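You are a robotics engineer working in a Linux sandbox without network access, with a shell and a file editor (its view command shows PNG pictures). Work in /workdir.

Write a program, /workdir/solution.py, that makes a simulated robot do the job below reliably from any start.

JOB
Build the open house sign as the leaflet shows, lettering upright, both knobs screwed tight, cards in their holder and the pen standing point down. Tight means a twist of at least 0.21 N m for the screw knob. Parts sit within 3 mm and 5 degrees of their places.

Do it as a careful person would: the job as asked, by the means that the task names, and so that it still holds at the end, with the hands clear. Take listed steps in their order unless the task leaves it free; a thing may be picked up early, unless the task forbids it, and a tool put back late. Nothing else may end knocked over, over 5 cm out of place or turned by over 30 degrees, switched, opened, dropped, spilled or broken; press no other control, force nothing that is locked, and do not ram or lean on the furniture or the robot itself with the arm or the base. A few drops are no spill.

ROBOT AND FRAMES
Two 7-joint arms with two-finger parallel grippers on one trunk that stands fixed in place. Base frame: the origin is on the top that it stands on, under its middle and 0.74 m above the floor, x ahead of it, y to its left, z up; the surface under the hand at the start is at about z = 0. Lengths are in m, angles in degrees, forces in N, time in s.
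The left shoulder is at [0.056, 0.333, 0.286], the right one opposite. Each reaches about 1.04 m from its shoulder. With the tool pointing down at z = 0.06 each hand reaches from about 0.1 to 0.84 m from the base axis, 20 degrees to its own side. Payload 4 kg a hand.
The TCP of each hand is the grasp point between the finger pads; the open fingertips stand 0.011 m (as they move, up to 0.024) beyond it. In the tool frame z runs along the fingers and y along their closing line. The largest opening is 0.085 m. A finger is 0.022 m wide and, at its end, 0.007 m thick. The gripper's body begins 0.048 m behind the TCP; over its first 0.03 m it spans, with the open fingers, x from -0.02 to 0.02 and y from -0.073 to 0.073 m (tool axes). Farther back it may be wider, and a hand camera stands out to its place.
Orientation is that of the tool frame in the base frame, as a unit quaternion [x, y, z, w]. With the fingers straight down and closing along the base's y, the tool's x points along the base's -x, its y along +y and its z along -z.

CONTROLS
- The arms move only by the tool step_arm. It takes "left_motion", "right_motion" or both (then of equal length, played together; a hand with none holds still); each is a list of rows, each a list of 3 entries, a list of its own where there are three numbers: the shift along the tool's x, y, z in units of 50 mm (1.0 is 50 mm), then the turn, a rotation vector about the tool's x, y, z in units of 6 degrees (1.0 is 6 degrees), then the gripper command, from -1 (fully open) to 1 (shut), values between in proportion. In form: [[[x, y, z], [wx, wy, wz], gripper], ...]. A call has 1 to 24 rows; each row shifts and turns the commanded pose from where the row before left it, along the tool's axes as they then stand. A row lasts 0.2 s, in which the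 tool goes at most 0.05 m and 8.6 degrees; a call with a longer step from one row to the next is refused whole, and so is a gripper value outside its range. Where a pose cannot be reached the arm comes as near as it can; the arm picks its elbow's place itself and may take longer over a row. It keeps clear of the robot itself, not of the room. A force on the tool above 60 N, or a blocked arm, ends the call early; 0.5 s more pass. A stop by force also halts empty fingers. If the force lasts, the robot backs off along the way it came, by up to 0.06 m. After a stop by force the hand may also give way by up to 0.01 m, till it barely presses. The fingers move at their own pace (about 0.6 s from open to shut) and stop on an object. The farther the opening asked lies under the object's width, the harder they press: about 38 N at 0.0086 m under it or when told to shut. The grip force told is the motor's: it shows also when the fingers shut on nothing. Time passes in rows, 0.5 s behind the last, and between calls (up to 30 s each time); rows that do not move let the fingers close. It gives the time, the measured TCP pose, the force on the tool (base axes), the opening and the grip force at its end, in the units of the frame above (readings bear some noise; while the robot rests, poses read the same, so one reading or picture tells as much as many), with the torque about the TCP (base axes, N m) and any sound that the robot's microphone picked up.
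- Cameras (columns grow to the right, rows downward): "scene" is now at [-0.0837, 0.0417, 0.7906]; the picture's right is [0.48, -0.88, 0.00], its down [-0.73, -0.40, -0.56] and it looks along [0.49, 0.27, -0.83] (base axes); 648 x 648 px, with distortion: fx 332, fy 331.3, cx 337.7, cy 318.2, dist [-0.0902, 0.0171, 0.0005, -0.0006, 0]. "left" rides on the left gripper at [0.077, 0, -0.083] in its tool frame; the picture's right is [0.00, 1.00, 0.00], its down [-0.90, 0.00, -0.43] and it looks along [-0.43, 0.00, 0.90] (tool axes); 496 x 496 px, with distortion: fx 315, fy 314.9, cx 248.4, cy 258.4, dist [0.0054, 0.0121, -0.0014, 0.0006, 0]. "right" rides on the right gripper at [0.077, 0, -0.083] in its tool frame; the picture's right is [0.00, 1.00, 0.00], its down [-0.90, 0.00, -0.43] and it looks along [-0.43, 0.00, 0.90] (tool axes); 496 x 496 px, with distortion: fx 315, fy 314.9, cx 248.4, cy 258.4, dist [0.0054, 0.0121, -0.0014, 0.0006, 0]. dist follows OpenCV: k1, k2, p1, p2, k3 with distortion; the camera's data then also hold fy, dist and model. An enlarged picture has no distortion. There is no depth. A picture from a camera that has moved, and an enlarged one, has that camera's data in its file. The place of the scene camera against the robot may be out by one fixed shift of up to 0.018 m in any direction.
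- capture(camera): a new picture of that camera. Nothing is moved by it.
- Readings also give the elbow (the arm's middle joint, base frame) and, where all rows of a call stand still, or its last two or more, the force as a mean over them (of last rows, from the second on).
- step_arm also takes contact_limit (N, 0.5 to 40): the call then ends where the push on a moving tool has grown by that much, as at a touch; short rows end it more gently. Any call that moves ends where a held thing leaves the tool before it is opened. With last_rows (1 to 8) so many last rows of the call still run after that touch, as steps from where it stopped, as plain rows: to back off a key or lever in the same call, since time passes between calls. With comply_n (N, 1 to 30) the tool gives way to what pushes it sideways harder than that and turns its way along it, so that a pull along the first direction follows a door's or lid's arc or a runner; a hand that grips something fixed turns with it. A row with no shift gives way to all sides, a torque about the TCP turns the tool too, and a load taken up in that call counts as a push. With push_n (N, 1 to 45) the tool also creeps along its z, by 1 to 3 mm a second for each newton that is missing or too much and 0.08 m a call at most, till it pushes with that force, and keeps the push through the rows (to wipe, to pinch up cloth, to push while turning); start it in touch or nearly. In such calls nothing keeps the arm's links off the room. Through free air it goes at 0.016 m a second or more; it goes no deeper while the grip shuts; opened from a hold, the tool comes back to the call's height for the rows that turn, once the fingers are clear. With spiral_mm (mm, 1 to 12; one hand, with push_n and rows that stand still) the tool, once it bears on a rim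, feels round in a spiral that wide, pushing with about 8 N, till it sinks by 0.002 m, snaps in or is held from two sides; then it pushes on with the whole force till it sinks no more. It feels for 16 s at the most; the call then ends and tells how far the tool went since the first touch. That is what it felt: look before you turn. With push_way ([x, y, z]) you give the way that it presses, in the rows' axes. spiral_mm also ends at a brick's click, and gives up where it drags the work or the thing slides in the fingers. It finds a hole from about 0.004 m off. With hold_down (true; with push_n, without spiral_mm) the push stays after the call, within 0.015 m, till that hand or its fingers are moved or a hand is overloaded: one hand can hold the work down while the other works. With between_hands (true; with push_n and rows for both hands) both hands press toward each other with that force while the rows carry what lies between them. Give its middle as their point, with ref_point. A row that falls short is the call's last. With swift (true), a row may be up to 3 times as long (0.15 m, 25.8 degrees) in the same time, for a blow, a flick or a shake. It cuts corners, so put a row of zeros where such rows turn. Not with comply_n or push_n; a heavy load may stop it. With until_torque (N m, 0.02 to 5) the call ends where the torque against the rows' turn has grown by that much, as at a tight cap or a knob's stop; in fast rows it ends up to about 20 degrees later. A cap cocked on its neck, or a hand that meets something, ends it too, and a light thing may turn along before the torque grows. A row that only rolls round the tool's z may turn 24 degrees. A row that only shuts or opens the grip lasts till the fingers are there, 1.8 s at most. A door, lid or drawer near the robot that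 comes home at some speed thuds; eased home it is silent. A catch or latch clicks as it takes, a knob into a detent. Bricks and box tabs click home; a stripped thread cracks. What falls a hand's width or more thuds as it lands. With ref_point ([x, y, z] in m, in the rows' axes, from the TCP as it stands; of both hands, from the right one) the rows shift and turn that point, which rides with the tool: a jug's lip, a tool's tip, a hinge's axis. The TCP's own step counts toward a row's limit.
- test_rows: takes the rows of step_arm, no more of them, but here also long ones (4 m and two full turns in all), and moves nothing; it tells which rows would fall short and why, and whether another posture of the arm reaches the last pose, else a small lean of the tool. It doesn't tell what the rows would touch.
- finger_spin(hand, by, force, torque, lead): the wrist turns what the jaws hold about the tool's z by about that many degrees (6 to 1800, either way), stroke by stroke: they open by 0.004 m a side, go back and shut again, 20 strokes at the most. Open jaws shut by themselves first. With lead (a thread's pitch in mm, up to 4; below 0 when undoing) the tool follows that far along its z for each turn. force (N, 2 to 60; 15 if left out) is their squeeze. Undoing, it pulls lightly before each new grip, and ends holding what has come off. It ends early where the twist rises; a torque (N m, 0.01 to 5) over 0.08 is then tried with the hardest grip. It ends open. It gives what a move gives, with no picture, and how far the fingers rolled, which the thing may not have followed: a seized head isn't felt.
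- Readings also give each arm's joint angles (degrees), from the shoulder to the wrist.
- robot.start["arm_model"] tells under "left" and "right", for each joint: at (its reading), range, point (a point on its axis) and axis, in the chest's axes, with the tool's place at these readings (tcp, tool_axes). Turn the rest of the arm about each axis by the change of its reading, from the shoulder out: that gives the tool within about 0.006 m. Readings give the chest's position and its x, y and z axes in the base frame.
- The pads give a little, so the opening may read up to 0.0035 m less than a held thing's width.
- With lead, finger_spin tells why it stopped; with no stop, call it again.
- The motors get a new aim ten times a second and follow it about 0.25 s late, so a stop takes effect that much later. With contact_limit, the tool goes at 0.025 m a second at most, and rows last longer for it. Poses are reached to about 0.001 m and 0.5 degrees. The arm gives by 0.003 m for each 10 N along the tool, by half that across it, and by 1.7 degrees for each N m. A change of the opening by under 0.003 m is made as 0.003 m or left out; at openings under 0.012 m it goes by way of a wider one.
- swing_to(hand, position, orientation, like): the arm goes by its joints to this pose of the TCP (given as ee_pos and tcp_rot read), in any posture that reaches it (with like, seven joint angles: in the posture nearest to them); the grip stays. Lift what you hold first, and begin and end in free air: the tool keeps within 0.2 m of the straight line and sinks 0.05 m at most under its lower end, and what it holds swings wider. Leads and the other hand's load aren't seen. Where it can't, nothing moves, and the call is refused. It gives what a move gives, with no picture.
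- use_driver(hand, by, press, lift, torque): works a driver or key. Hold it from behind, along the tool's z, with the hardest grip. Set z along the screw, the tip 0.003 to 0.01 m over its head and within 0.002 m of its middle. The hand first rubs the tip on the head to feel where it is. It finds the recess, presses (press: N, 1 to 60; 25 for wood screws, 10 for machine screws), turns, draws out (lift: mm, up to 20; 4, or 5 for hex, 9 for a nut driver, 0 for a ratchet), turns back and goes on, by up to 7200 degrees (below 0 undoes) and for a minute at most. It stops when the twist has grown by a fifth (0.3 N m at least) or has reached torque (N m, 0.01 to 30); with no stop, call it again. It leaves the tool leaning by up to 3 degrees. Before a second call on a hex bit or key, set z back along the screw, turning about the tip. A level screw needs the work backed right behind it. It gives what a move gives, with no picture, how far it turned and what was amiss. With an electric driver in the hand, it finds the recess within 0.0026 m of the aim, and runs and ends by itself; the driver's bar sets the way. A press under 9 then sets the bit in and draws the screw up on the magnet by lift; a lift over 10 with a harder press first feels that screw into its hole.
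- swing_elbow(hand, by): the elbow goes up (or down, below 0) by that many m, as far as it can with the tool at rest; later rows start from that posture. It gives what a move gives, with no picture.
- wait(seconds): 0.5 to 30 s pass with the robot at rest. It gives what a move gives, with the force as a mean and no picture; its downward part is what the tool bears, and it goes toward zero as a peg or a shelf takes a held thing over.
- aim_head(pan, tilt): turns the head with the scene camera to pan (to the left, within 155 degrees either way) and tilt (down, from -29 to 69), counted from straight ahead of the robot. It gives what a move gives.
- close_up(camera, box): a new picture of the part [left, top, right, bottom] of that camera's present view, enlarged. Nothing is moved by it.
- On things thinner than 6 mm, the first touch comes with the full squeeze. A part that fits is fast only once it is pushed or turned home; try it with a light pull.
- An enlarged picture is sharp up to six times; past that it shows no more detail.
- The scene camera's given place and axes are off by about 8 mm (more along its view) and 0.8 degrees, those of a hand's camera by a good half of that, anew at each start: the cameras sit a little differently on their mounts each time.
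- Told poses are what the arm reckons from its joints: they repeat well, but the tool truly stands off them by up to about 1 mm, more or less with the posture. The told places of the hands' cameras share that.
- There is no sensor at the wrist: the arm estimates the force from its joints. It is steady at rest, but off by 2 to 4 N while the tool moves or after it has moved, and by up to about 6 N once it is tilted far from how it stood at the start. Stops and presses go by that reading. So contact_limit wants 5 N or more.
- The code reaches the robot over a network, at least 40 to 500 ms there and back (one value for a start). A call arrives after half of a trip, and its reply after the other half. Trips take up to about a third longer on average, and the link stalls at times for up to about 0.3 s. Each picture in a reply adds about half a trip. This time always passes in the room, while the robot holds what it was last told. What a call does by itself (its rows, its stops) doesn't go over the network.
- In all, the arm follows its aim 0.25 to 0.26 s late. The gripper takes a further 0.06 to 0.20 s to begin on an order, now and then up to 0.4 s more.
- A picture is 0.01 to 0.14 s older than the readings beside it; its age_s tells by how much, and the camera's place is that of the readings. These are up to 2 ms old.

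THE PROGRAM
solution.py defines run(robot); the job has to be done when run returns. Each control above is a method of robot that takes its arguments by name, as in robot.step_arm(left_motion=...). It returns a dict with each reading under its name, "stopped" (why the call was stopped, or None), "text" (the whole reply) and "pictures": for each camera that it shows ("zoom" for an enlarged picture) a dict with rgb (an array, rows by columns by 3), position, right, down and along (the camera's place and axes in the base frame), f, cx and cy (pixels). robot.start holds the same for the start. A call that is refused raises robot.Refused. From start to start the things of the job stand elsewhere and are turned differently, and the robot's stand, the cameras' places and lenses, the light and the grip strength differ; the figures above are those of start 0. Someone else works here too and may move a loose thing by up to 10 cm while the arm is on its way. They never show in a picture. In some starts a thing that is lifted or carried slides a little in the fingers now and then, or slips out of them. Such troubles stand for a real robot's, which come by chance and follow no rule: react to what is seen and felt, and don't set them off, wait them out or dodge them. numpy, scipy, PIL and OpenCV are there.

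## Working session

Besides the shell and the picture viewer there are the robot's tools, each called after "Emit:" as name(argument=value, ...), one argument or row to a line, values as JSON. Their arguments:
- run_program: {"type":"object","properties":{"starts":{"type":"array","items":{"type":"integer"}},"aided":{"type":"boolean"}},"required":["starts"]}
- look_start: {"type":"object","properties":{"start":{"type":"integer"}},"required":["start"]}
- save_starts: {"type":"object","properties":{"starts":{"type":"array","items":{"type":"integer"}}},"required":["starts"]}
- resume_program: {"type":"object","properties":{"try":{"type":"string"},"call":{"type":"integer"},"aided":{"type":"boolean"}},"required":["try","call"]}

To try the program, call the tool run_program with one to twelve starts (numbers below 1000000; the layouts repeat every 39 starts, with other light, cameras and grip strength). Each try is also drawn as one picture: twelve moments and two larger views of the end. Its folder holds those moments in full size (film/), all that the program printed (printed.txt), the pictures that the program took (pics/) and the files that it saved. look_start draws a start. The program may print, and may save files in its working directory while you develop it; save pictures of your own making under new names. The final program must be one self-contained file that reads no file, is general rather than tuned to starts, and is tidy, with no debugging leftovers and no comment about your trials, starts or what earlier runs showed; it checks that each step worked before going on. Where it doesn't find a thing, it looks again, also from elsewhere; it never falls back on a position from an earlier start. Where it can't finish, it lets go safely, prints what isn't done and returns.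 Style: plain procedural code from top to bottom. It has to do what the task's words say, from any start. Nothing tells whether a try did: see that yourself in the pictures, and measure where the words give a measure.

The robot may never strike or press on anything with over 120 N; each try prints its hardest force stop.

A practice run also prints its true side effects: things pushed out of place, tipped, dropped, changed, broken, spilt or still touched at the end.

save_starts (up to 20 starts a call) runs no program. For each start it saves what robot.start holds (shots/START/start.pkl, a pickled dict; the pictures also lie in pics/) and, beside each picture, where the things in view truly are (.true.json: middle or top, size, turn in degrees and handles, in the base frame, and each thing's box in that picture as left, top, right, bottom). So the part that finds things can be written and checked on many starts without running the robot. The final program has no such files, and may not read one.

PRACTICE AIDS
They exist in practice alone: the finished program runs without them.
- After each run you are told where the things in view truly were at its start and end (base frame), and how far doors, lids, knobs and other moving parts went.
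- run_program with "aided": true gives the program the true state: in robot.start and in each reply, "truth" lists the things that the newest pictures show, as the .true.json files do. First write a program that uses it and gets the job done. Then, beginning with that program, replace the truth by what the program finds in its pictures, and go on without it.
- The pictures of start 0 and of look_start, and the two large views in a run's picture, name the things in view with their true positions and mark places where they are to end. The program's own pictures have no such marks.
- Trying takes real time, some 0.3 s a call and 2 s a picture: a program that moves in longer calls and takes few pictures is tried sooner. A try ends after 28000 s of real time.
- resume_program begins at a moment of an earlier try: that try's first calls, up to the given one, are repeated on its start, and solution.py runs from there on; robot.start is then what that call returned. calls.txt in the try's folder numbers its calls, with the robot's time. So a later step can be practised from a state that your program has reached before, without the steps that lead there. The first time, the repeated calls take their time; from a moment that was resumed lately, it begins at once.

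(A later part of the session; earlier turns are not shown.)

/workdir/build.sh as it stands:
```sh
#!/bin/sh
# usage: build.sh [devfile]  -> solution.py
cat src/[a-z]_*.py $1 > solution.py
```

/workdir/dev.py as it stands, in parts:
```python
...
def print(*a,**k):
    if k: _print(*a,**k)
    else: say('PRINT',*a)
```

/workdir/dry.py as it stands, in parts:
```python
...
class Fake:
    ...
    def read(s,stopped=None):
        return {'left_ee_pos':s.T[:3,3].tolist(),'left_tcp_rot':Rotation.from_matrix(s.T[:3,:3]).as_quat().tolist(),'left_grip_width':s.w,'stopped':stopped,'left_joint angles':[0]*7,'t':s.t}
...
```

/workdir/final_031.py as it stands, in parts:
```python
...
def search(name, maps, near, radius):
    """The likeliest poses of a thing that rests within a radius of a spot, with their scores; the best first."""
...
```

Emit:
run_program(
  starts=[224,225,227,229,230,233,218,232,204,205,211,226],
)

```text
start 224: the program ran to its end; ended at 1350 s after 556 calls; force stops 0; side effects: none; picture: runs/031_start224/film.png
truly, at the start (base frame, m): grooved post middle [0.455, 0.64, 0.101], turned -90.0 degrees; grooved post middle [0.455, 0.55, 0.101], turned 90.0 degrees; green sign strip middle [0.325, 0.595, 0.023], turned -90.0 degrees; red sign panel middle [0.39, 0.595, 0.051], turned -90.0 degrees; blue sign strip middle [0.26, 0.595, 0.023], turned -90.0 degrees; cap rail middle [0.43, 0.34, 0.025], turned -90.0 degrees; card holder middle [0.239, 0.041, 0.022], turned -108.0 degrees; business card pack middle [0.413, 0.022, 0.034], turned 58.0 degrees; guest pen middle [0.425, 0.105, 0.072], turned -90.0 degrees; screw knob middle [0.174, 0.262, 0.015], turned 29.0 degrees; screw knob middle [0.511, 0.162, 0.016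], turned 23.0 degrees; studio microphone middle [0.45, -0.238, 0.069], turned -90.0 degrees; sign leaflet middle [0.658, 0.227, 0.133], turned -94.0 degrees; sign base middle [0.295, 0.34, 0.021], turned -90.0 degrees; white lead middle [0.362, -0.253, 0.003]; sign parts board middle [0.355, 0.34, 0.017], turned -90.0 degrees
truly, at the end (base frame, m): grooved post middle [0.33, 0.438, 0.109], turned -93.0 degrees; grooved post middle [0.33, 0.242, 0.109], turned 87.0 degrees; green sign strip middle [0.33, 0.341, 0.049], turned -90.0 degrees; red sign panel middle [0.33, 0.341, 0.107], turned -90.0 degrees; blue sign strip middle [0.33, 0.341, 0.165], turned -90.0 degrees; cap rail middle [0.331, 0.34, 0.187], turned -90.0 degrees; card holder middle [0.264, 0.381, 0.041], turned 90.0 degrees; business card pack middle [0.265, 0.381, 0.057], turned -90.0 degrees; guest pen middle [0.265, 0.264, 0.08], turned -141.0 degrees; screw knob middle [0.33, 0.242, 0.21], turned -174.0 degrees; screw knob middle [0.33, 0.438, 0.21], turned -42.0 degrees; wiring chart middle [0.678, -0.55, 0.188], turned -90.0 degrees; sign base middle [0.295, 0.34, 0.021], turned -90.0 degrees; sign parts board middle [0.355, 0.34, 0.017], turned -90.0 degrees; desk camera middle [0.45, -0.363, 0.051], turned -90.0 degrees
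the arm was stopped: stopped in row 9 (left hand): the held thing left the tool; the commanded pose is now the measured one; trying again

start 225: the program ran to its end; ended at 1256 s after 572 calls; force stops 0; side effects: none; picture: runs/031_start225/film.png
truly, at the start (base frame, m): grooved post middle [0.455, 0.64, 0.101], turned -90.0 degrees; grooved post middle [0.455, 0.55, 0.101], turned 90.0 degrees; green sign strip middle [0.325, 0.595, 0.023], turned -90.0 degrees; red sign panel middle [0.39, 0.595, 0.051], turned -90.0 degrees; blue sign strip middle [0.26, 0.595, 0.023], turned -90.0 degrees; cap rail middle [0.43, 0.34, 0.025], turned -90.0 degrees; card holder middle [0.188, 0.034, 0.019], turned -127.0 degrees; business card pack middle [0.448, 0.063, 0.034], turned 165.0 degrees; guest pen middle [0.425, 0.105, 0.072], turned -90.0 degrees; screw knob middle [0.106, 0.144, 0.015], turned 120.0 degrees; screw knob middle [0.359, 0.122, 0.023], turned -136.0 degrees; sign leaflet middle [0.638, 0.331, 0.133], turned -89.0 degrees; sign parts board middle [0.355, 0.34, 0.017], turned -90.0 degrees; sign base middle [0.295, 0.34, 0.021], turned -90.0 degrees; studio microphone middle [0.45, -0.238, 0.069], turned -90.0 degrees; white lead middle [0.362, -0.253, 0.003]
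truly, at the end (base frame, m): grooved post middle [0.33, 0.437, 0.109], turned -93.0 degrees; grooved post middle [0.33, 0.242, 0.109], turned 87.0 degrees; green sign strip middle [0.33, 0.339, 0.049], turned -90.0 degrees; red sign panel middle [0.33, 0.339, 0.107], turned -90.0 degrees; blue sign strip middle [0.33, 0.339, 0.165], turned -90.0 degrees; cap rail middle [0.329, 0.339, 0.187], turned -90.0 degrees; card holder middle [0.264, 0.379, 0.041], turned -90.0 degrees; business card pack middle [0.263, 0.378, 0.057], turned -90.0 degrees; guest pen middle [0.265, 0.265, 0.08], turned -137.0 degrees; screw knob middle [0.33, 0.242, 0.21], turned -17.0 degrees; screw knob middle [0.33, 0.437, 0.21], turned -153.0 degrees; wiring chart middle [0.678, -0.55, 0.188], turned -90.0 degrees; sign base middle [0.295, 0.34, 0.021], turned -90.0 degrees; sign parts board middle [0.355, 0.34, 0.017], turned -90.0 degrees; desk camera middle [0.45, -0.363, 0.051], turned -90.0 degrees

start 227: the program ran to its end; ended at 1402 s after 575 calls; force stops 0; side effects: none; picture: runs/031_start227/film.png
truly, at the start (base frame, m): grooved post middle [0.455, 0.64, 0.101], turned -90.0 degrees; grooved post middle [0.455, 0.55, 0.101], turned 90.0 degrees; green sign strip middle [0.325, 0.595, 0.023], turned -90.0 degrees; red sign panel middle [0.39, 0.595, 0.051], turned -90.0 degrees; blue sign strip middle [0.26, 0.595, 0.023], turned -90.0 degrees; cap rail middle [0.43, 0.34, 0.025], turned -90.0 degrees; card holder middle [0.217, 0.058, 0.022], turned -151.0 degrees; business card pack middle [0.381, 0.033, 0.034], turned 115.0 degrees; guest pen middle [0.425, 0.105, 0.072], turned -90.0 degrees; screw knob middle [0.176, 0.214,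 0.015], turned -146.0 degrees; screw knob middle [0.371, 0.132, 0.023], turned 132.0 degrees; studio microphone middle [0.45, -0.238, 0.069], turned -90.0 degrees; sign parts board middle [0.355, 0.34, 0.017], turned -90.0 degrees; white lead middle [0.362, -0.253, 0.003]; sign base middle [0.295, 0.34, 0.021], turned -90.0 degrees; blue lead middle [0.296, -0.253, 0.003]
truly, at the end (base frame, m): grooved post middle [0.33, 0.438, 0.109], turned -93.0 degrees; grooved post middle [0.33, 0.242, 0.109], turned 87.0 degrees; green sign strip middle [0.33, 0.34, 0.049], turned -90.0 degrees; red sign panel middle [0.33, 0.34, 0.107], turned -90.0 degrees; blue sign strip middle [0.33, 0.34, 0.165], turned -90.0 degrees; cap rail middle [0.331, 0.34, 0.187], turned -90.0 degrees; card holder middle [0.265, 0.38, 0.041], turned -90.0 degrees; business card pack middle [0.265, 0.381, 0.057], turned -90.0 degrees; guest pen middle [0.265, 0.266, 0.08], turned -136.0 degrees; screw knob middle [0.33, 0.242, 0.21], turned -153.0 degrees; screw knob middle [0.33, 0.438, 0.21], turned -45.0 degrees; wiring chart middle [0.678, -0.55, 0.188], turned -90.0 degrees; sign base middle [0.295, 0.34, 0.021], turned -90.0 degrees; sign parts board middle [0.355, 0.34, 0.017], turned -90.0 degrees; desk camera middle [0.45, -0.363, 0.051], turned -90.0 degrees
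the arm was stopped: stopped in row 3 (left hand): the held thing left the tool; the commanded pose is now the measured one; trying again
the cards has slid too far in the fingers; trying again

start 229: the program ran to its end; ended at 1754 s after 698 calls; force stops 0; side effects: none; picture: runs/031_start229/film.png
truly, at the start (base frame, m): grooved post middle [0.455, 0.69, 0.101], turned -90.0 degrees; grooved post middle [0.455, 0.6, 0.101], turned 90.0 degrees; green sign strip middle [0.325, 0.645, 0.023], turned -90.0 degrees; red sign panel middle [0.39, 0.645, 0.051], turned -90.0 degrees; blue sign strip middle [0.26, 0.645, 0.023], turned -90.0 degrees; cap rail middle [0.43, 0.39, 0.025], turned -90.0 degrees; card holder middle [0.236, 0.088, 0.022], turned 158.0 degrees; business card pack middle [0.463, 0.1, 0.034], turned 160.0 degrees; guest pen middle [0.425, 0.155, 0.072], turned -90.0 degrees; screw knob middle [0.289, 0.23, 0.023], turned 145.0 degrees; screw knob middle [0.467, 0.181, 0.023], turned -34.0 degrees; sign parts board middle [0.355, 0.39, 0.017], turned -90.0 degrees; sign base middle [0.295, 0.39, 0.021], turned -90.0 degrees; sign leaflet middle [0.63, 0.289, 0.133], turned -92.0 degrees; studio microphone middle [0.45, -0.188, 0.069], turned -90.0 degrees; white lead middle [0.362, -0.203, 0.003]
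truly, at the end (base frame, m): grooved post middle [0.33, 0.488, 0.109], turned -93.0 degrees; grooved post middle [0.33, 0.292, 0.109], turned 88.0 degrees; green sign strip middle [0.33, 0.39, 0.049], turned -90.0 degrees; red sign panel middle [0.33, 0.39, 0.107], turned -90.0 degrees; blue sign strip middle [0.33, 0.39, 0.165], turned -90.0 degrees; cap rail middle [0.33, 0.39, 0.187], turned -89.0 degrees; card holder middle [0.265, 0.43, 0.041], turned -90.0 degrees; business card pack middle [0.265, 0.43, 0.057], turned -90.0 degrees; guest pen middle [0.266, 0.315, 0.08], turned -114.0 degrees; screw knob middle [0.33, 0.487, 0.21], turned 63.0 degrees; screw knob middle [0.33, 0.292, 0.21], turned -138.0 degrees; wiring chart middle [0.679, -0.5, 0.188], turned -90.0 degrees; sign base middle [0.295, 0.39, 0.021], turned -90.0 degrees; sign parts board middle [0.355, 0.39, 0.017], turned -90.0 degrees; desk camera middle [0.45, -0.313, 0.051], turned -90.0 degrees
the arm was stopped: stopped in row 14 (left hand): the held thing left the tool; the commanded pose is now the measured one; trying again
the arm was stopped: stopped in row 3 (left hand): the held thing left the tool; the commanded pose is now the measured one; trying again

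start 230: the program ran to its end; ended at 1272 s after 551 calls; force stops 0; side effects: none; picture: runs/031_start230/film.png
truly, at the start (base frame, m): grooved post middle [0.405, 0.69, 0.101], turned -90.0 degrees; grooved post middle [0.405, 0.6, 0.101], turned 90.0 degrees; green sign strip middle [0.275, 0.645, 0.023], turned -90.0 degrees; red sign panel middle [0.34, 0.645, 0.051], turned -90.0 degrees; blue sign strip middle [0.21, 0.645, 0.023], turned -90.0 degrees; cap rail middle [0.38, 0.39, 0.025], turned -90.0 degrees; card holder middle [0.159, 0.067, 0.021], turned 41.0 degrees; business card pack middle [0.322, 0.046, 0.034], turned -88.0 degrees; guest pen middle [0.375, 0.155, 0.072], turned -90.0 degrees; screw knob middle [0.171, 0.19, 0.023], turned 160.0 degrees; screw knob middle [0.425, 0.345, 0.023], turned -114.0 degrees; studio microphone middle [0.4, -0.188, 0.069], turned -90.0 degrees; sign leaflet middle [0.57, 0.336, 0.133], turned -92.0 degrees; white lead middle [0.312, -0.203, 0.003]; blue lead middle [0.246, -0.203, 0.003]; red lead middle [0.18, -0.203, 0.003]
truly, at the end (base frame, m): grooved post middle [0.28, 0.488, 0.109], turned -93.0 degrees; grooved post middle [0.28, 0.292, 0.109], turned 87.0 degrees; green sign strip middle [0.28, 0.389, 0.049], turned -90.0 degrees; red sign panel middle [0.28, 0.39, 0.107], turned -90.0 degrees; blue sign strip middle [0.28, 0.389, 0.165], turned -90.0 degrees; cap rail middle [0.28, 0.39, 0.187], turned -89.0 degrees; card holder middle [0.214, 0.43, 0.041], turned 90.0 degrees; business card pack middle [0.215, 0.43, 0.057], turned 90.0 degrees; guest pen middle [0.215, 0.314, 0.08], turned -113.0 degrees; screw knob middle [0.28, 0.292, 0.21], turned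 -120.0 degrees; screw knob middle [0.28, 0.488, 0.21], turned -133.0 degrees; wiring chart middle [0.629, -0.5, 0.188], turned -90.0 degrees; sign base middle [0.245, 0.39, 0.021], turned -90.0 degrees; sign parts board middle [0.305, 0.39, 0.017], turned -90.0 degrees

start 233: the program ran to its end; ended at 1306 s after 566 calls; force stops 0; side effects: none; picture: runs/031_start233/film.png
truly, at the start (base frame, m): grooved post middle [0.455, 0.69, 0.101], turned -90.0 degrees; grooved post middle [0.455, 0.6, 0.101], turned 90.0 degrees; green sign strip middle [0.325, 0.645, 0.023], turned -90.0 degrees; red sign panel middle [0.39, 0.645, 0.051], turned -90.0 degrees; blue sign strip middle [0.26, 0.645, 0.023], turned -90.0 degrees; cap rail middle [0.43, 0.39, 0.025], turned -90.0 degrees; card holder middle [0.148, 0.138, 0.014], turned 89.0 degrees; business card pack middle [0.368, 0.064, 0.034], turned 87.0 degrees; guest pen middle [0.425, 0.155, 0.072], turned -90.0 degrees; screw knob middle [0.305, 0.121, 0.023], turned -177.0 degrees; screw knob middle [0.452, 0.237, 0.023], turned 147.0 degrees; studio microphone middle [0.45, -0.188, 0.069], turned -90.0 degrees; white lead middle [0.362, -0.203, 0.003]; blue lead middle [0.296, -0.203, 0.003]; red lead middle [0.23, -0.203, 0.003]; sign base middle [0.295, 0.39, 0.021], turned -90.0 degrees
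truly, at the end (base frame, m): grooved post middle [0.33, 0.488, 0.109], turned -93.0 degrees; grooved post middle [0.33, 0.292, 0.109], turned 87.0 degrees; green sign strip middle [0.33, 0.389, 0.049], turned -90.0 degrees; red sign panel middle [0.33, 0.39, 0.107], turned -90.0 degrees; blue sign strip middle [0.33, 0.389, 0.165], turned -90.0 degrees; cap rail middle [0.329, 0.39, 0.187], turned -90.0 degrees; card holder middle [0.264, 0.43, 0.041], turned -90.0 degrees; business card pack middle [0.264, 0.43, 0.057], turned -90.0 degrees; guest pen middle [0.264, 0.314, 0.08], turned -76.0 degrees; screw knob middle [0.33, 0.292, 0.21], turned -19.0 degrees; screw knob middle [0.33, 0.488, 0.21], turned 17.0 degrees; wiring chart middle [0.679, -0.5, 0.188], turned -90.0 degrees; sign base middle [0.295, 0.39, 0.021], turned -90.0 degrees; sign parts board middle [0.355, 0.39, 0.017], turned -90.0 degrees; desk camera middle [0.45, -0.313, 0.051], turned -90.0 degrees

start 218: the program ran to its end; ended at 1260 s after 509 calls; force stops 0; side effects: none; picture: runs/031_start218/film.png
truly, at the start (base frame, m): grooved post middle [0.455, 0.64, 0.101], turned -90.0 degrees; grooved post middle [0.455, 0.55, 0.101], turned 90.0 degrees; green sign strip middle [0.325, 0.595, 0.023], turned -90.0 degrees; red sign panel middle [0.39, 0.595, 0.051], turned -90.0 degrees; blue sign strip middle [0.26, 0.595, 0.023], turned -90.0 degrees; cap rail middle [0.43, 0.34, 0.025], turned -90.0 degrees; card holder middle [0.191, -0.047, 0.014], turned 114.0 degrees; business card pack middle [0.426, 0.001, 0.034], turned 77.0 degrees; guest pen middle [0.425, 0.105, 0.072], turned -90.0 degrees; screw knob middle [0.18, 0.216, 0.015], turned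 106.0 degrees; screw knob middle [0.475, 0.174, 0.023], turned -170.0 degrees; sign leaflet middle [0.645, 0.362, 0.133], turned -82.0 degrees; sign parts board middle [0.355, 0.34, 0.017], turned -90.0 degrees; studio microphone middle [0.45, -0.238, 0.069], turned -90.0 degrees; sign base middle [0.295, 0.34, 0.021], turned -90.0 degrees; white lead middle [0.362, -0.253, 0.003]
truly, at the end (base frame, m): grooved post middle [0.33, 0.438, 0.109], turned -93.0 degrees; grooved post middle [0.33, 0.242, 0.109], turned 87.0 degrees; green sign strip middle [0.33, 0.34, 0.049], turned -90.0 degrees; red sign panel middle [0.33, 0.34, 0.107], turned -90.0 degrees; blue sign strip middle [0.33, 0.34, 0.165], turned -90.0 degrees; cap rail middle [0.33, 0.34, 0.187], turned -90.0 degrees; card holder middle [0.264, 0.38, 0.041], turned -90.0 degrees; business card pack middle [0.265, 0.38, 0.057], turned -90.0 degrees; guest pen middle [0.265, 0.265, 0.08], turned -61.0 degrees; screw knob middle [0.33, 0.242, 0.21], turned 157.0 degrees; screw knob middle [0.33, 0.438, 0.21], turned 52.0 degrees; wiring chart middle [0.678, -0.55, 0.188], turned -90.0 degrees; sign base middle [0.295, 0.34, 0.021], turned -90.0 degrees; sign parts board middle [0.355, 0.34, 0.017], turned -90.0 degrees; desk camera middle [0.45, -0.363, 0.051], turned -90.0 degrees

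start 232: the program ran to its end; ended at 1314 s after 600 calls; force stops 0; side effects: none; picture: runs/031_start232/film.png
truly, at the start (base frame, m): grooved post middle [0.405, 0.69, 0.101], turned -90.0 degrees; grooved post middle [0.405, 0.6, 0.101], turned 90.0 degrees; green sign strip middle [0.275, 0.645, 0.023], turned -90.0 degrees; red sign panel middle [0.34, 0.645, 0.051], turned -90.0 degrees; blue sign strip middle [0.21, 0.645, 0.023], turned -90.0 degrees; cap rail middle [0.38, 0.39, 0.025], turned -90.0 degrees; card holder middle [0.215, 0.055, 0.022], turned -74.0 degrees; business card pack middle [0.315, 0.154, 0.034], turned 131.0 degrees; guest pen middle [0.375, 0.155, 0.072], turned -90.0 degrees; screw knob middle [0.171, 0.234, 0.023], turned 115.0 degrees; screw knob middle [0.488, 0.32, 0.015], turned -38.0 degrees; studio microphone middle [0.4, -0.188, 0.069], turned -90.0 degrees; sign leaflet middle [0.601, 0.376, 0.133], turned -91.0 degrees; sign base middle [0.245, 0.39, 0.021], turned -90.0 degrees; sign parts board middle [0.305, 0.39, 0.017], turned -90.0 degrees; white lead middle [0.312, -0.203, 0.003]
truly, at the end (base frame, m): grooved post middle [0.28, 0.488, 0.109], turned -93.0 degrees; grooved post middle [0.28, 0.292, 0.109], turned 87.0 degrees; green sign strip middle [0.28, 0.389, 0.049], turned -90.0 degrees; red sign panel middle [0.28, 0.39, 0.107], turned -90.0 degrees; blue sign strip middle [0.28, 0.389, 0.165], turned -90.0 degrees; cap rail middle [0.279, 0.39, 0.187], turned -90.0 degrees; card holder middle [0.215, 0.43, 0.041], turned 90.0 degrees; business card pack middle [0.214, 0.431, 0.057], turned -91.0 degrees; guest pen middle [0.214, 0.314, 0.08], turned -111.0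 degrees; screw knob middle [0.28, 0.292, 0.21], turned 26.0 degrees; screw knob middle [0.28, 0.488, 0.21], turned 178.0 degrees; wiring chart middle [0.629, -0.5, 0.188], turned -90.0 degrees; sign base middle [0.245, 0.39, 0.021], turned -90.0 degrees; sign parts board middle [0.305, 0.39, 0.017], turned -90.0 degrees

start 204: the program ran to its end; ended at 1264 s after 535 calls; force stops 0; side effects: none; picture: runs/031_start204/film.png
truly, at the start (base frame, m): grooved post middle [0.455, 0.69, 0.101], turned -90.0 degrees; grooved post middle [0.455, 0.6, 0.101], turned 90.0 degrees; green sign strip middle [0.325, 0.645, 0.023], turned -90.0 degrees; red sign panel middle [0.39, 0.645, 0.051], turned -90.0 degrees; blue sign strip middle [0.26, 0.645, 0.023], turned -90.0 degrees; cap rail middle [0.43, 0.39, 0.025], turned -90.0 degrees; card holder middle [0.205, 0.074, 0.021], turned -42.0 degrees; business card pack middle [0.37, 0.087, 0.034], turned 102.0 degrees; guest pen middle [0.425, 0.155, 0.072], turned -90.0 degrees; screw knob middle [0.173, 0.276, 0.015], turned -16.0 degrees; screw knob middle [0.542, 0.342, 0.015], turned -179.0 degrees; studio microphone middle [0.45, -0.188, 0.069], turned -90.0 degrees; white lead middle [0.362, -0.203, 0.003]; blue lead middle [0.296, -0.203, 0.003]; sign parts board middle [0.355, 0.39, 0.017], turned -90.0 degrees; red lead middle [0.23, -0.203, 0.003]
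truly, at the end (base frame, m): grooved post middle [0.33, 0.488, 0.109], turned -93.0 degrees; grooved post middle [0.33, 0.292, 0.109], turned 87.0 degrees; green sign strip middle [0.33, 0.389, 0.049], turned -90.0 degrees; red sign panel middle [0.33, 0.39, 0.107], turned -90.0 degrees; blue sign strip middle [0.33, 0.389, 0.165], turned -90.0 degrees; cap rail middle [0.33, 0.39, 0.187], turned -90.0 degrees; card holder middle [0.264, 0.431, 0.041], turned 90.0 degrees; business card pack middle [0.264, 0.43, 0.057], turned -90.0 degrees; guest pen middle [0.266, 0.314, 0.08], turned -123.0 degrees; screw knob middle [0.33, 0.292, 0.21], turned -14.0 degrees; screw knob middle [0.33, 0.488, 0.21], turned -106.0 degrees; wiring chart middle [0.679, -0.5, 0.188], turned -90.0 degrees; sign base middle [0.295, 0.39, 0.021], turned -90.0 degrees; sign parts board middle [0.355, 0.39, 0.017], turned -90.0 degrees; desk camera middle [0.45, -0.313, 0.051], turned -90.0 degrees

start 205: the program ran to its end; ended at 1270 s after 538 calls; force stops 0; side effects: none; picture: runs/031_start205/film.png
truly, at the start (base frame, m): grooved post middle [0.405, 0.69, 0.101], turned -90.0 degrees; grooved post middle [0.405, 0.6, 0.101], turned 90.0 degrees; green sign strip middle [0.275, 0.645, 0.023], turned -90.0 degrees; red sign panel middle [0.34, 0.645, 0.051], turned -90.0 degrees; blue sign strip middle [0.21, 0.645, 0.023], turned -90.0 degrees; cap rail middle [0.38, 0.39, 0.025], turned -90.0 degrees; card holder middle [0.187, 0.068, 0.022], turned -9.0 degrees; business card pack middle [0.422, 0.083, 0.034], turned -127.0 degrees; guest pen middle [0.375, 0.155, 0.072], turned -90.0 degrees; screw knob middle [0.127, 0.216, 0.015],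 turned 128.0 degrees; screw knob middle [0.491, 0.222, 0.015], turned -15.0 degrees; studio microphone middle [0.4, -0.188, 0.069], turned -90.0 degrees; white lead middle [0.312, -0.203, 0.003]; blue lead middle [0.246, -0.203, 0.003]; red lead middle [0.18, -0.203, 0.003]; sign leaflet middle [0.601, 0.355, 0.133], turned -91.0 degrees
truly, at the end (base frame, m): grooved post middle [0.28, 0.488, 0.109], turned -93.0 degrees; grooved post middle [0.28, 0.292, 0.109], turned 87.0 degrees; green sign strip middle [0.28, 0.39, 0.049], turned -90.0 degrees; red sign panel middle [0.28, 0.39, 0.107], turned -90.0 degrees; blue sign strip middle [0.28, 0.39, 0.165], turned -90.0 degrees; cap rail middle [0.28, 0.39, 0.187], turned -90.0 degrees; card holder middle [0.214, 0.43, 0.041], turned 90.0 degrees; business card pack middle [0.215, 0.431, 0.057], turned 90.0 degrees; guest pen middle [0.216, 0.315, 0.08], turned -93.0 degrees; screw knob middle [0.28, 0.293, 0.211], turned 86.0 degrees; screw knob middle [0.28, 0.488, 0.21], turned 62.0 degrees; wiring chart middle [0.629, -0.5, 0.188], turned -90.0 degrees; sign base middle [0.245, 0.39, 0.021], turned -90.0 degrees; sign parts board middle [0.305, 0.39, 0.017], turned -90.0 degrees

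start 211: the program ran to its end; ended at 1526 s after 662 calls; force stops 0; side effects: none; picture: runs/031_start211/film.png
truly, at the start (base frame, m): grooved post middle [0.455, 0.74, 0.101], turned -90.0 degrees; grooved post middle [0.455, 0.65, 0.101], turned 90.0 degrees; green sign strip middle [0.325, 0.695, 0.023], turned -90.0 degrees; red sign panel middle [0.39, 0.695, 0.051], turned -90.0 degrees; blue sign strip middle [0.26, 0.695, 0.023], turned -90.0 degrees; cap rail middle [0.43, 0.44, 0.025], turned -90.0 degrees; card holder middle [0.209, 0.109, 0.021], turned 73.0 degrees; business card pack middle [0.378, 0.115, 0.034], turned 61.0 degrees; guest pen middle [0.425, 0.205, 0.072], turned -90.0 degrees; screw knob middle [0.182, 0.23, 0.015], turned 25.0 degrees; screw knob middle [0.513, 0.296, 0.016], turned -41.0 degrees; studio microphone middle [0.45, -0.138, 0.069], turned -90.0 degrees; white lead middle [0.362, -0.153, 0.003]; blue lead middle [0.296, -0.153, 0.003]; red lead middle [0.23, -0.153, 0.003]; desk camera middle [0.45, -0.263, 0.051], turned -90.0 degrees
truly, at the end (base frame, m): grooved post middle [0.33, 0.538, 0.109], turned -93.0 degrees; grooved post middle [0.33, 0.342, 0.109], turned 87.0 degrees; green sign strip middle [0.33, 0.441, 0.049], turned -90.0 degrees; red sign panel middle [0.33, 0.439, 0.107], turned -90.0 degrees; blue sign strip middle [0.33, 0.439, 0.165], turned -90.0 degrees; cap rail middle [0.33, 0.439, 0.187], turned -90.0 degrees; card holder middle [0.264, 0.48, 0.041], turned -90.0 degrees; business card pack middle [0.265, 0.48, 0.057], turned -90.0 degrees; guest pen middle [0.265, 0.365, 0.08], turned -87.0 degrees; screw knob middle [0.33, 0.537, 0.21], turned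 -152.0 degrees; screw knob middle [0.33, 0.342, 0.21], turned -106.0 degrees; wiring chart middle [0.679, -0.45, 0.188], turned -90.0 degrees; sign base middle [0.295, 0.44, 0.021], turned -90.0 degrees; sign parts board middle [0.355, 0.44, 0.017], turned -90.0 degrees
the arm was stopped: stopped in row 3 (left hand): the held thing left the tool; the commanded pose is now the measured one; trying again
the arm was stopped: stopped in row 6 (left hand): the held thing left the tool; the commanded pose is now the measured one; trying again

start 226: the program ran to its end; ended at 1340 s after 537 calls; force stops 0; side effects: none; picture: runs/031_start226/film.png
truly, at the start (base frame, m): grooved post middle [0.455, 0.74, 0.101], turned -90.0 degrees; grooved post middle [0.455, 0.65, 0.101], turned 90.0 degrees; green sign strip middle [0.325, 0.695, 0.023], turned -90.0 degrees; red sign panel middle [0.39, 0.695, 0.051], turned -90.0 degrees; blue sign strip middle [0.26, 0.695, 0.023], turned -90.0 degrees; cap rail middle [0.43, 0.44, 0.025], turned -90.0 degrees; card holder middle [0.309, 0.063, 0.02], turned 99.0 degrees; business card pack middle [0.452, 0.141, 0.034], turned 130.0 degrees; guest pen middle [0.425, 0.205, 0.072], turned -90.0 degrees; screw knob middle [0.234, 0.259, 0.023], turned 157.0 degrees; screw knob middle [0.537, 0.339, 0.015], turned 32.0 degrees; studio microphone middle [0.45, -0.138, 0.069], turned -90.0 degrees; white lead middle [0.362, -0.153, 0.003]; blue lead middle [0.296, -0.153, 0.003]; red lead middle [0.23, -0.153, 0.003]; desk camera middle [0.45, -0.263, 0.051], turned -90.0 degrees
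truly, at the end (base frame, m): grooved post middle [0.33, 0.538, 0.109], turned -93.0 degrees; grooved post middle [0.33, 0.342, 0.109], turned 87.0 degrees; green sign strip middle [0.33, 0.439, 0.049], turned -90.0 degrees; red sign panel middle [0.33, 0.44, 0.107], turned -90.0 degrees; blue sign strip middle [0.33, 0.44, 0.165], turned -90.0 degrees; cap rail middle [0.329, 0.44, 0.187], turned -90.0 degrees; card holder middle [0.264, 0.479, 0.041], turned -90.0 degrees; business card pack middle [0.265, 0.479, 0.057], turned -90.0 degrees; guest pen middle [0.264, 0.364, 0.08], turned -83.0 degrees; screw knob middle [0.33, 0.341, 0.21], turned 32.0 degrees; screw knob middle [0.33, 0.538, 0.21], turned 43.0 degrees; wiring chart middle [0.679, -0.45, 0.188], turned -90.0 degrees; sign base middle [0.295, 0.44, 0.021], turned -90.0 degrees; sign parts board middle [0.355, 0.44, 0.017], turned -90.0 degrees
```

```bash
cd /workdir; ls runs/031_start205 runs/031_start205/film; grep -n "finger_spin" runs/031_start205/calls.txt | cut -c1-300; grep -n "finger_spin" runs/031_start204/calls.txt | cut -c1-300; cat mont.py
```

```text
runs/031_start205:
calls.txt
film
film.png
pics
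printed.txt
solution.py

runs/031_start205/film:
00_0s.png
01_25s.png
02_95s.png
03_134s.png
04_182s.png
05_254s.png
06_322s.png
07_442s.png
08_555s.png
09_750s.png
10_1173s.png
11_1270s.png
403:403 749.8 s finger_spin
404:404 821.9 s finger_spin
405:405 860.0 s finger_spin
406:406 871.8 s finger_spin
436:436 983.6 s finger_spin
437:437 1056.0 s finger_spin
438:438 1094.4 s finger_spin
439:439 1105.9 s finger_spin
400:400 720.3 s finger_spin
401:401 791.8 s finger_spin
402:402 843.8 s finger_spin
403:403 855.5 s finger_spin
433:433 952.4 s finger_spin
434:434 1025.2 s finger_spin
435:435 1077.0 s finger_spin
436:436 1088.6 s finger_spin
import sys,glob
from PIL import Image, ImageDraw
# usage: mont.py out cols size rot files...
out,cols,size,rot=sys.argv[1],int(sys.argv[2]),int(sys.argv[3]),int(sys.argv[4]); fs=sys.argv[5:]
W=Image.new('RGB',(size*cols,size*((len(fs)+cols-1)//cols)))
for i,f in enumerate(fs):
    m=Image.open(f).convert('RGB').rotate(rot).resize((size,size),Image.LANCZOS); ImageDraw.Draw(m).text((3,3),f.split('/')[-1][:-4],fill=(255,255,0))
    W.paste(m,(size*(i%cols),size*(i//cols)))
W.save(out)
```

View /workdir/runs/031_start205/film.png

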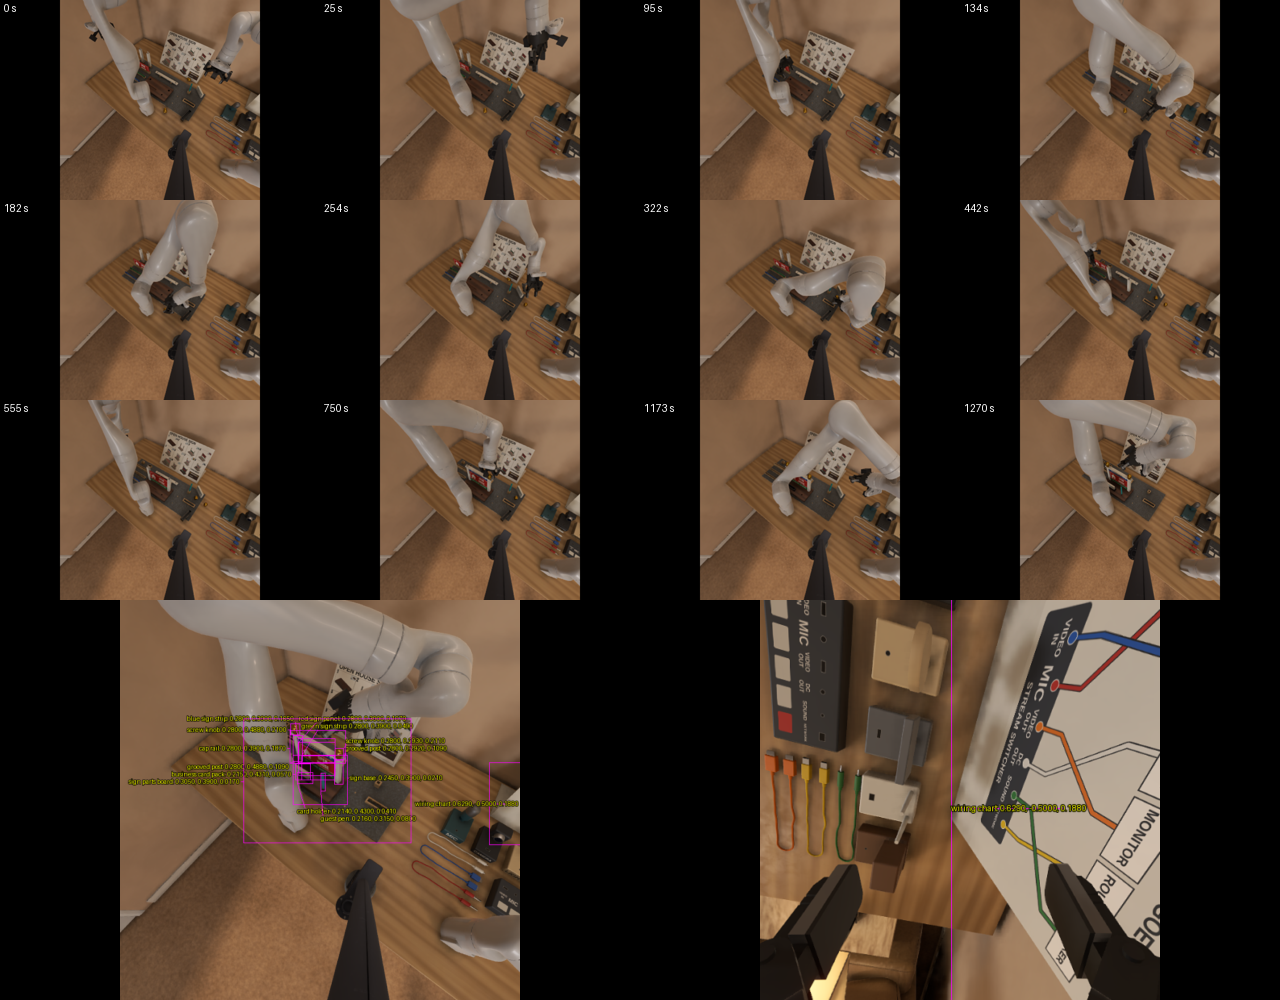

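```bash
cd /workdir && ls runs/031_start205/pics | grep png | tail -8; cat > endm.py <<'E'
import sys,glob,json,numpy as np,cv2
from PIL import Image, ImageDraw
runs=sorted(glob.glob('runs/'+sys.argv[1]+'_*')); S=400
W=Image.new('RGB',(S*4,S*((len(runs)+3)//4)))
for i,d in enumerate(runs):
    f=sorted(glob.glob(d+'/film/*.png'))[-1]; im=Image.open(f).convert('RGB')
    if i==0: print(im.size)
    best=None
    # last scene close-up
    for j in sorted(glob.glob(d+'/pics/*.json'))[::-1]:
        c=json.load(open(j))
        p=c.get('position') or c.get('camera',{}).get('position')
        if p and p[2]>0.7 and p[0]<0: best=j[:-5]+'.png'; break
    m=Image.open(best).convert('RGB').resize((S,S),Image.LANCZOS); ImageDraw.Draw(m).text((3,3),d[5:]+' '+best.split('/')[-1],fill=(255,255,0))
    W.paste(m,(S*(i%4),S*(i//4)))
W.save('a.png')
E
python endm.py 031
```

```text
558_zoom.png
561_zoom.png
562_zoom.png
566_zoom.png
576_zoom.png
577_zoom.png
585_zoom.png
586_zoom.png
(640, 400)
```

View /workdir/a.png

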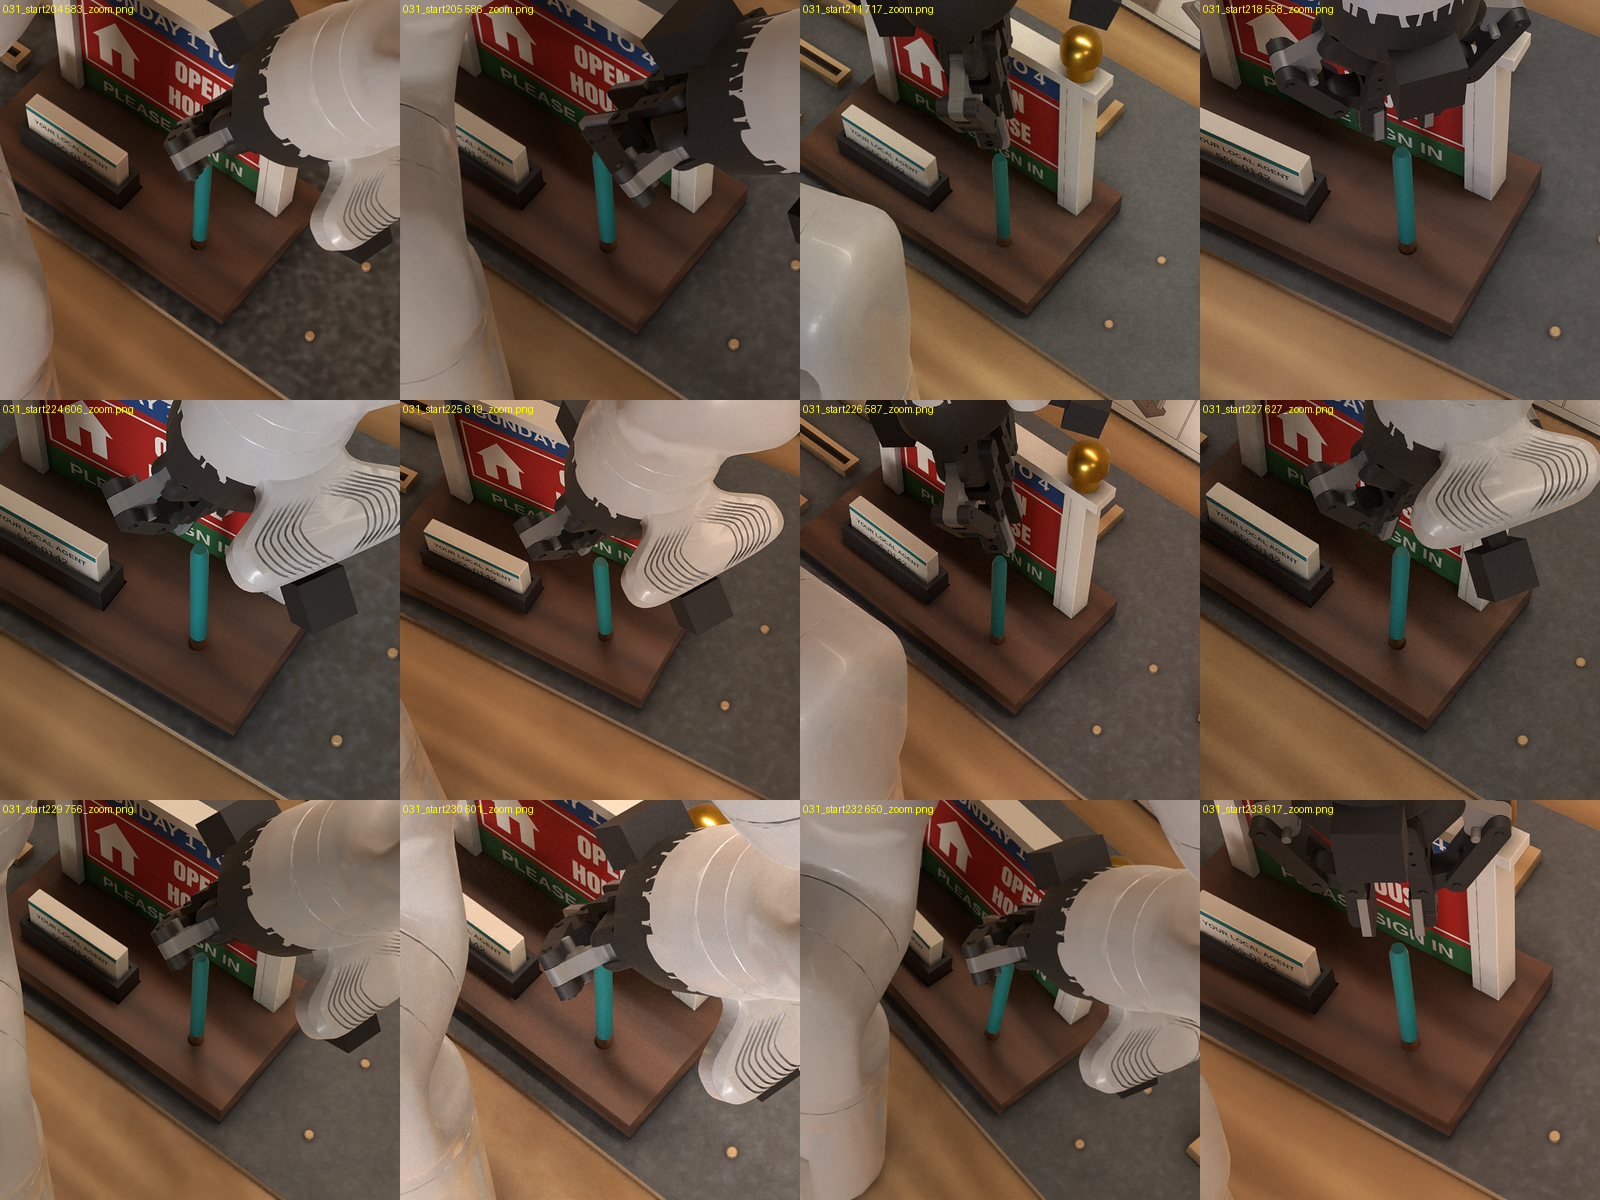

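```bash
cd /workdir
cat slips.py; cat > sl2.py <<'E'
import glob,re,collections
seen=set(); lifts=collections.Counter(); slips=collections.Counter()
for d in sorted(glob.glob('runs/0[0-3]*')):
    try: L=open(d+'/log.txt').read().splitlines()
    except: continue
    st=d.split('start')[-1]; name=None; ev=[]; k=0
    for i,l in enumerate(L):
        m=re.search(r'=== bring (.*)',l)
        if m: name=m[1]
        if 'grip 0.000' in l and name: lifts[name.split()[-1] if name.split()[-1] in('knob','post') else name]+=1; k+=1; c0=int(l.split()[0])
        if 'held thing left' in l and 'stop:' in l:
            ev.append('%s#%d+%d row%s'%(name,k,int(l.split()[0])-c0,re.search(r'row (\d+)',l)[1])); slips[name.split()[-1] if name.split()[-1] in('knob','post') else name]+=1
    if ev: print(d[5:],ev)
print(lifts,slips)
E
python sl2.py
```

```text
import glob,re,collections
G=collections.Counter(); S=collections.Counter()
for d in sorted(glob.glob('runs/0[2-9]*')):
    try: L=open(d+'/log.txt').read().splitlines()
    except: continue
    name=None; tg=None; out=[]; n=0
    for l in L:
        m=re.search(r'=== bring (.*)',l)
        if m: name=m.group(1)
        if 'grip 0.000 ->' in l: tg=float(l.split()[1]); G[name.split()[-1]]+=1; n+=1
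        if ('held thing left' in l and 'stop:' in l) or ('has slipped out' in l and 'TROUBLE' in l):
            S[name.split()[-1]]+=1; out.append('%s#%d+%.0fs'%(name,n,float(l.split()[1])-tg))
    if out: print(d[5:],n,out)
print(G,S)
010_start7 ['first knob#2+4 row3']
014_start7 ['first knob#2+4 row5']
023_start51 ['second knob#2+3 row9', 'second knob#12+3 row4']
023_start54 ['second knob#2+1 row3']
023_start66 ['blue strip#10+2 row4']
023_start7 ['green strip#6+3 row4']
024_start51 ['second knob#4+3 row17']
024_start54 ['green strip#6+1 row3']
024_start66 ['first knob#2+2 row2', 'second knob#5+3 row4']
024_start67 ['green strip#6+1 row3', 'green strip#7+14 row2', 'first knob#11+3 row11']
026_start105 ['first knob#11+2 row2', 'first knob#14+1 row3', 'second knob#16+3 row11']
026_start79 ['cards#14+3 row5']
026_start80 ['second knob#2+1 row3', 'rail#10+1 row3']
027_start130 ['first knob#1+1 row3', 'second knob#5+2 row1', 'first post#12+64 row1']
027_start90 ['first post#1+3 row5']
028_start175 ['cards#13+1 row3']
028_start177 ['first knob#2+4 row4', 'second knob#13+2 row1']
028_start192 ['first knob#1+2 row13', 'holder#14+3 row11']
030_start192 ['holder#1+3 row10']
Counter({'knob': 278, 'post': 129, 'holder': 75, 'green strip': 71, 'cards': 68, 'pen': 62, 'red panel': 51, 'blue strip': 51, 'rail': 44}) Counter({'knob': 18, 'green strip': 4, 'cards': 2, 'post': 2, 'holder': 2, 'blue strip': 1, 'rail': 1})
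```

```bash
cd /workdir && ./build.sh dev.py && cat drops.txt
```

```text
{}
```

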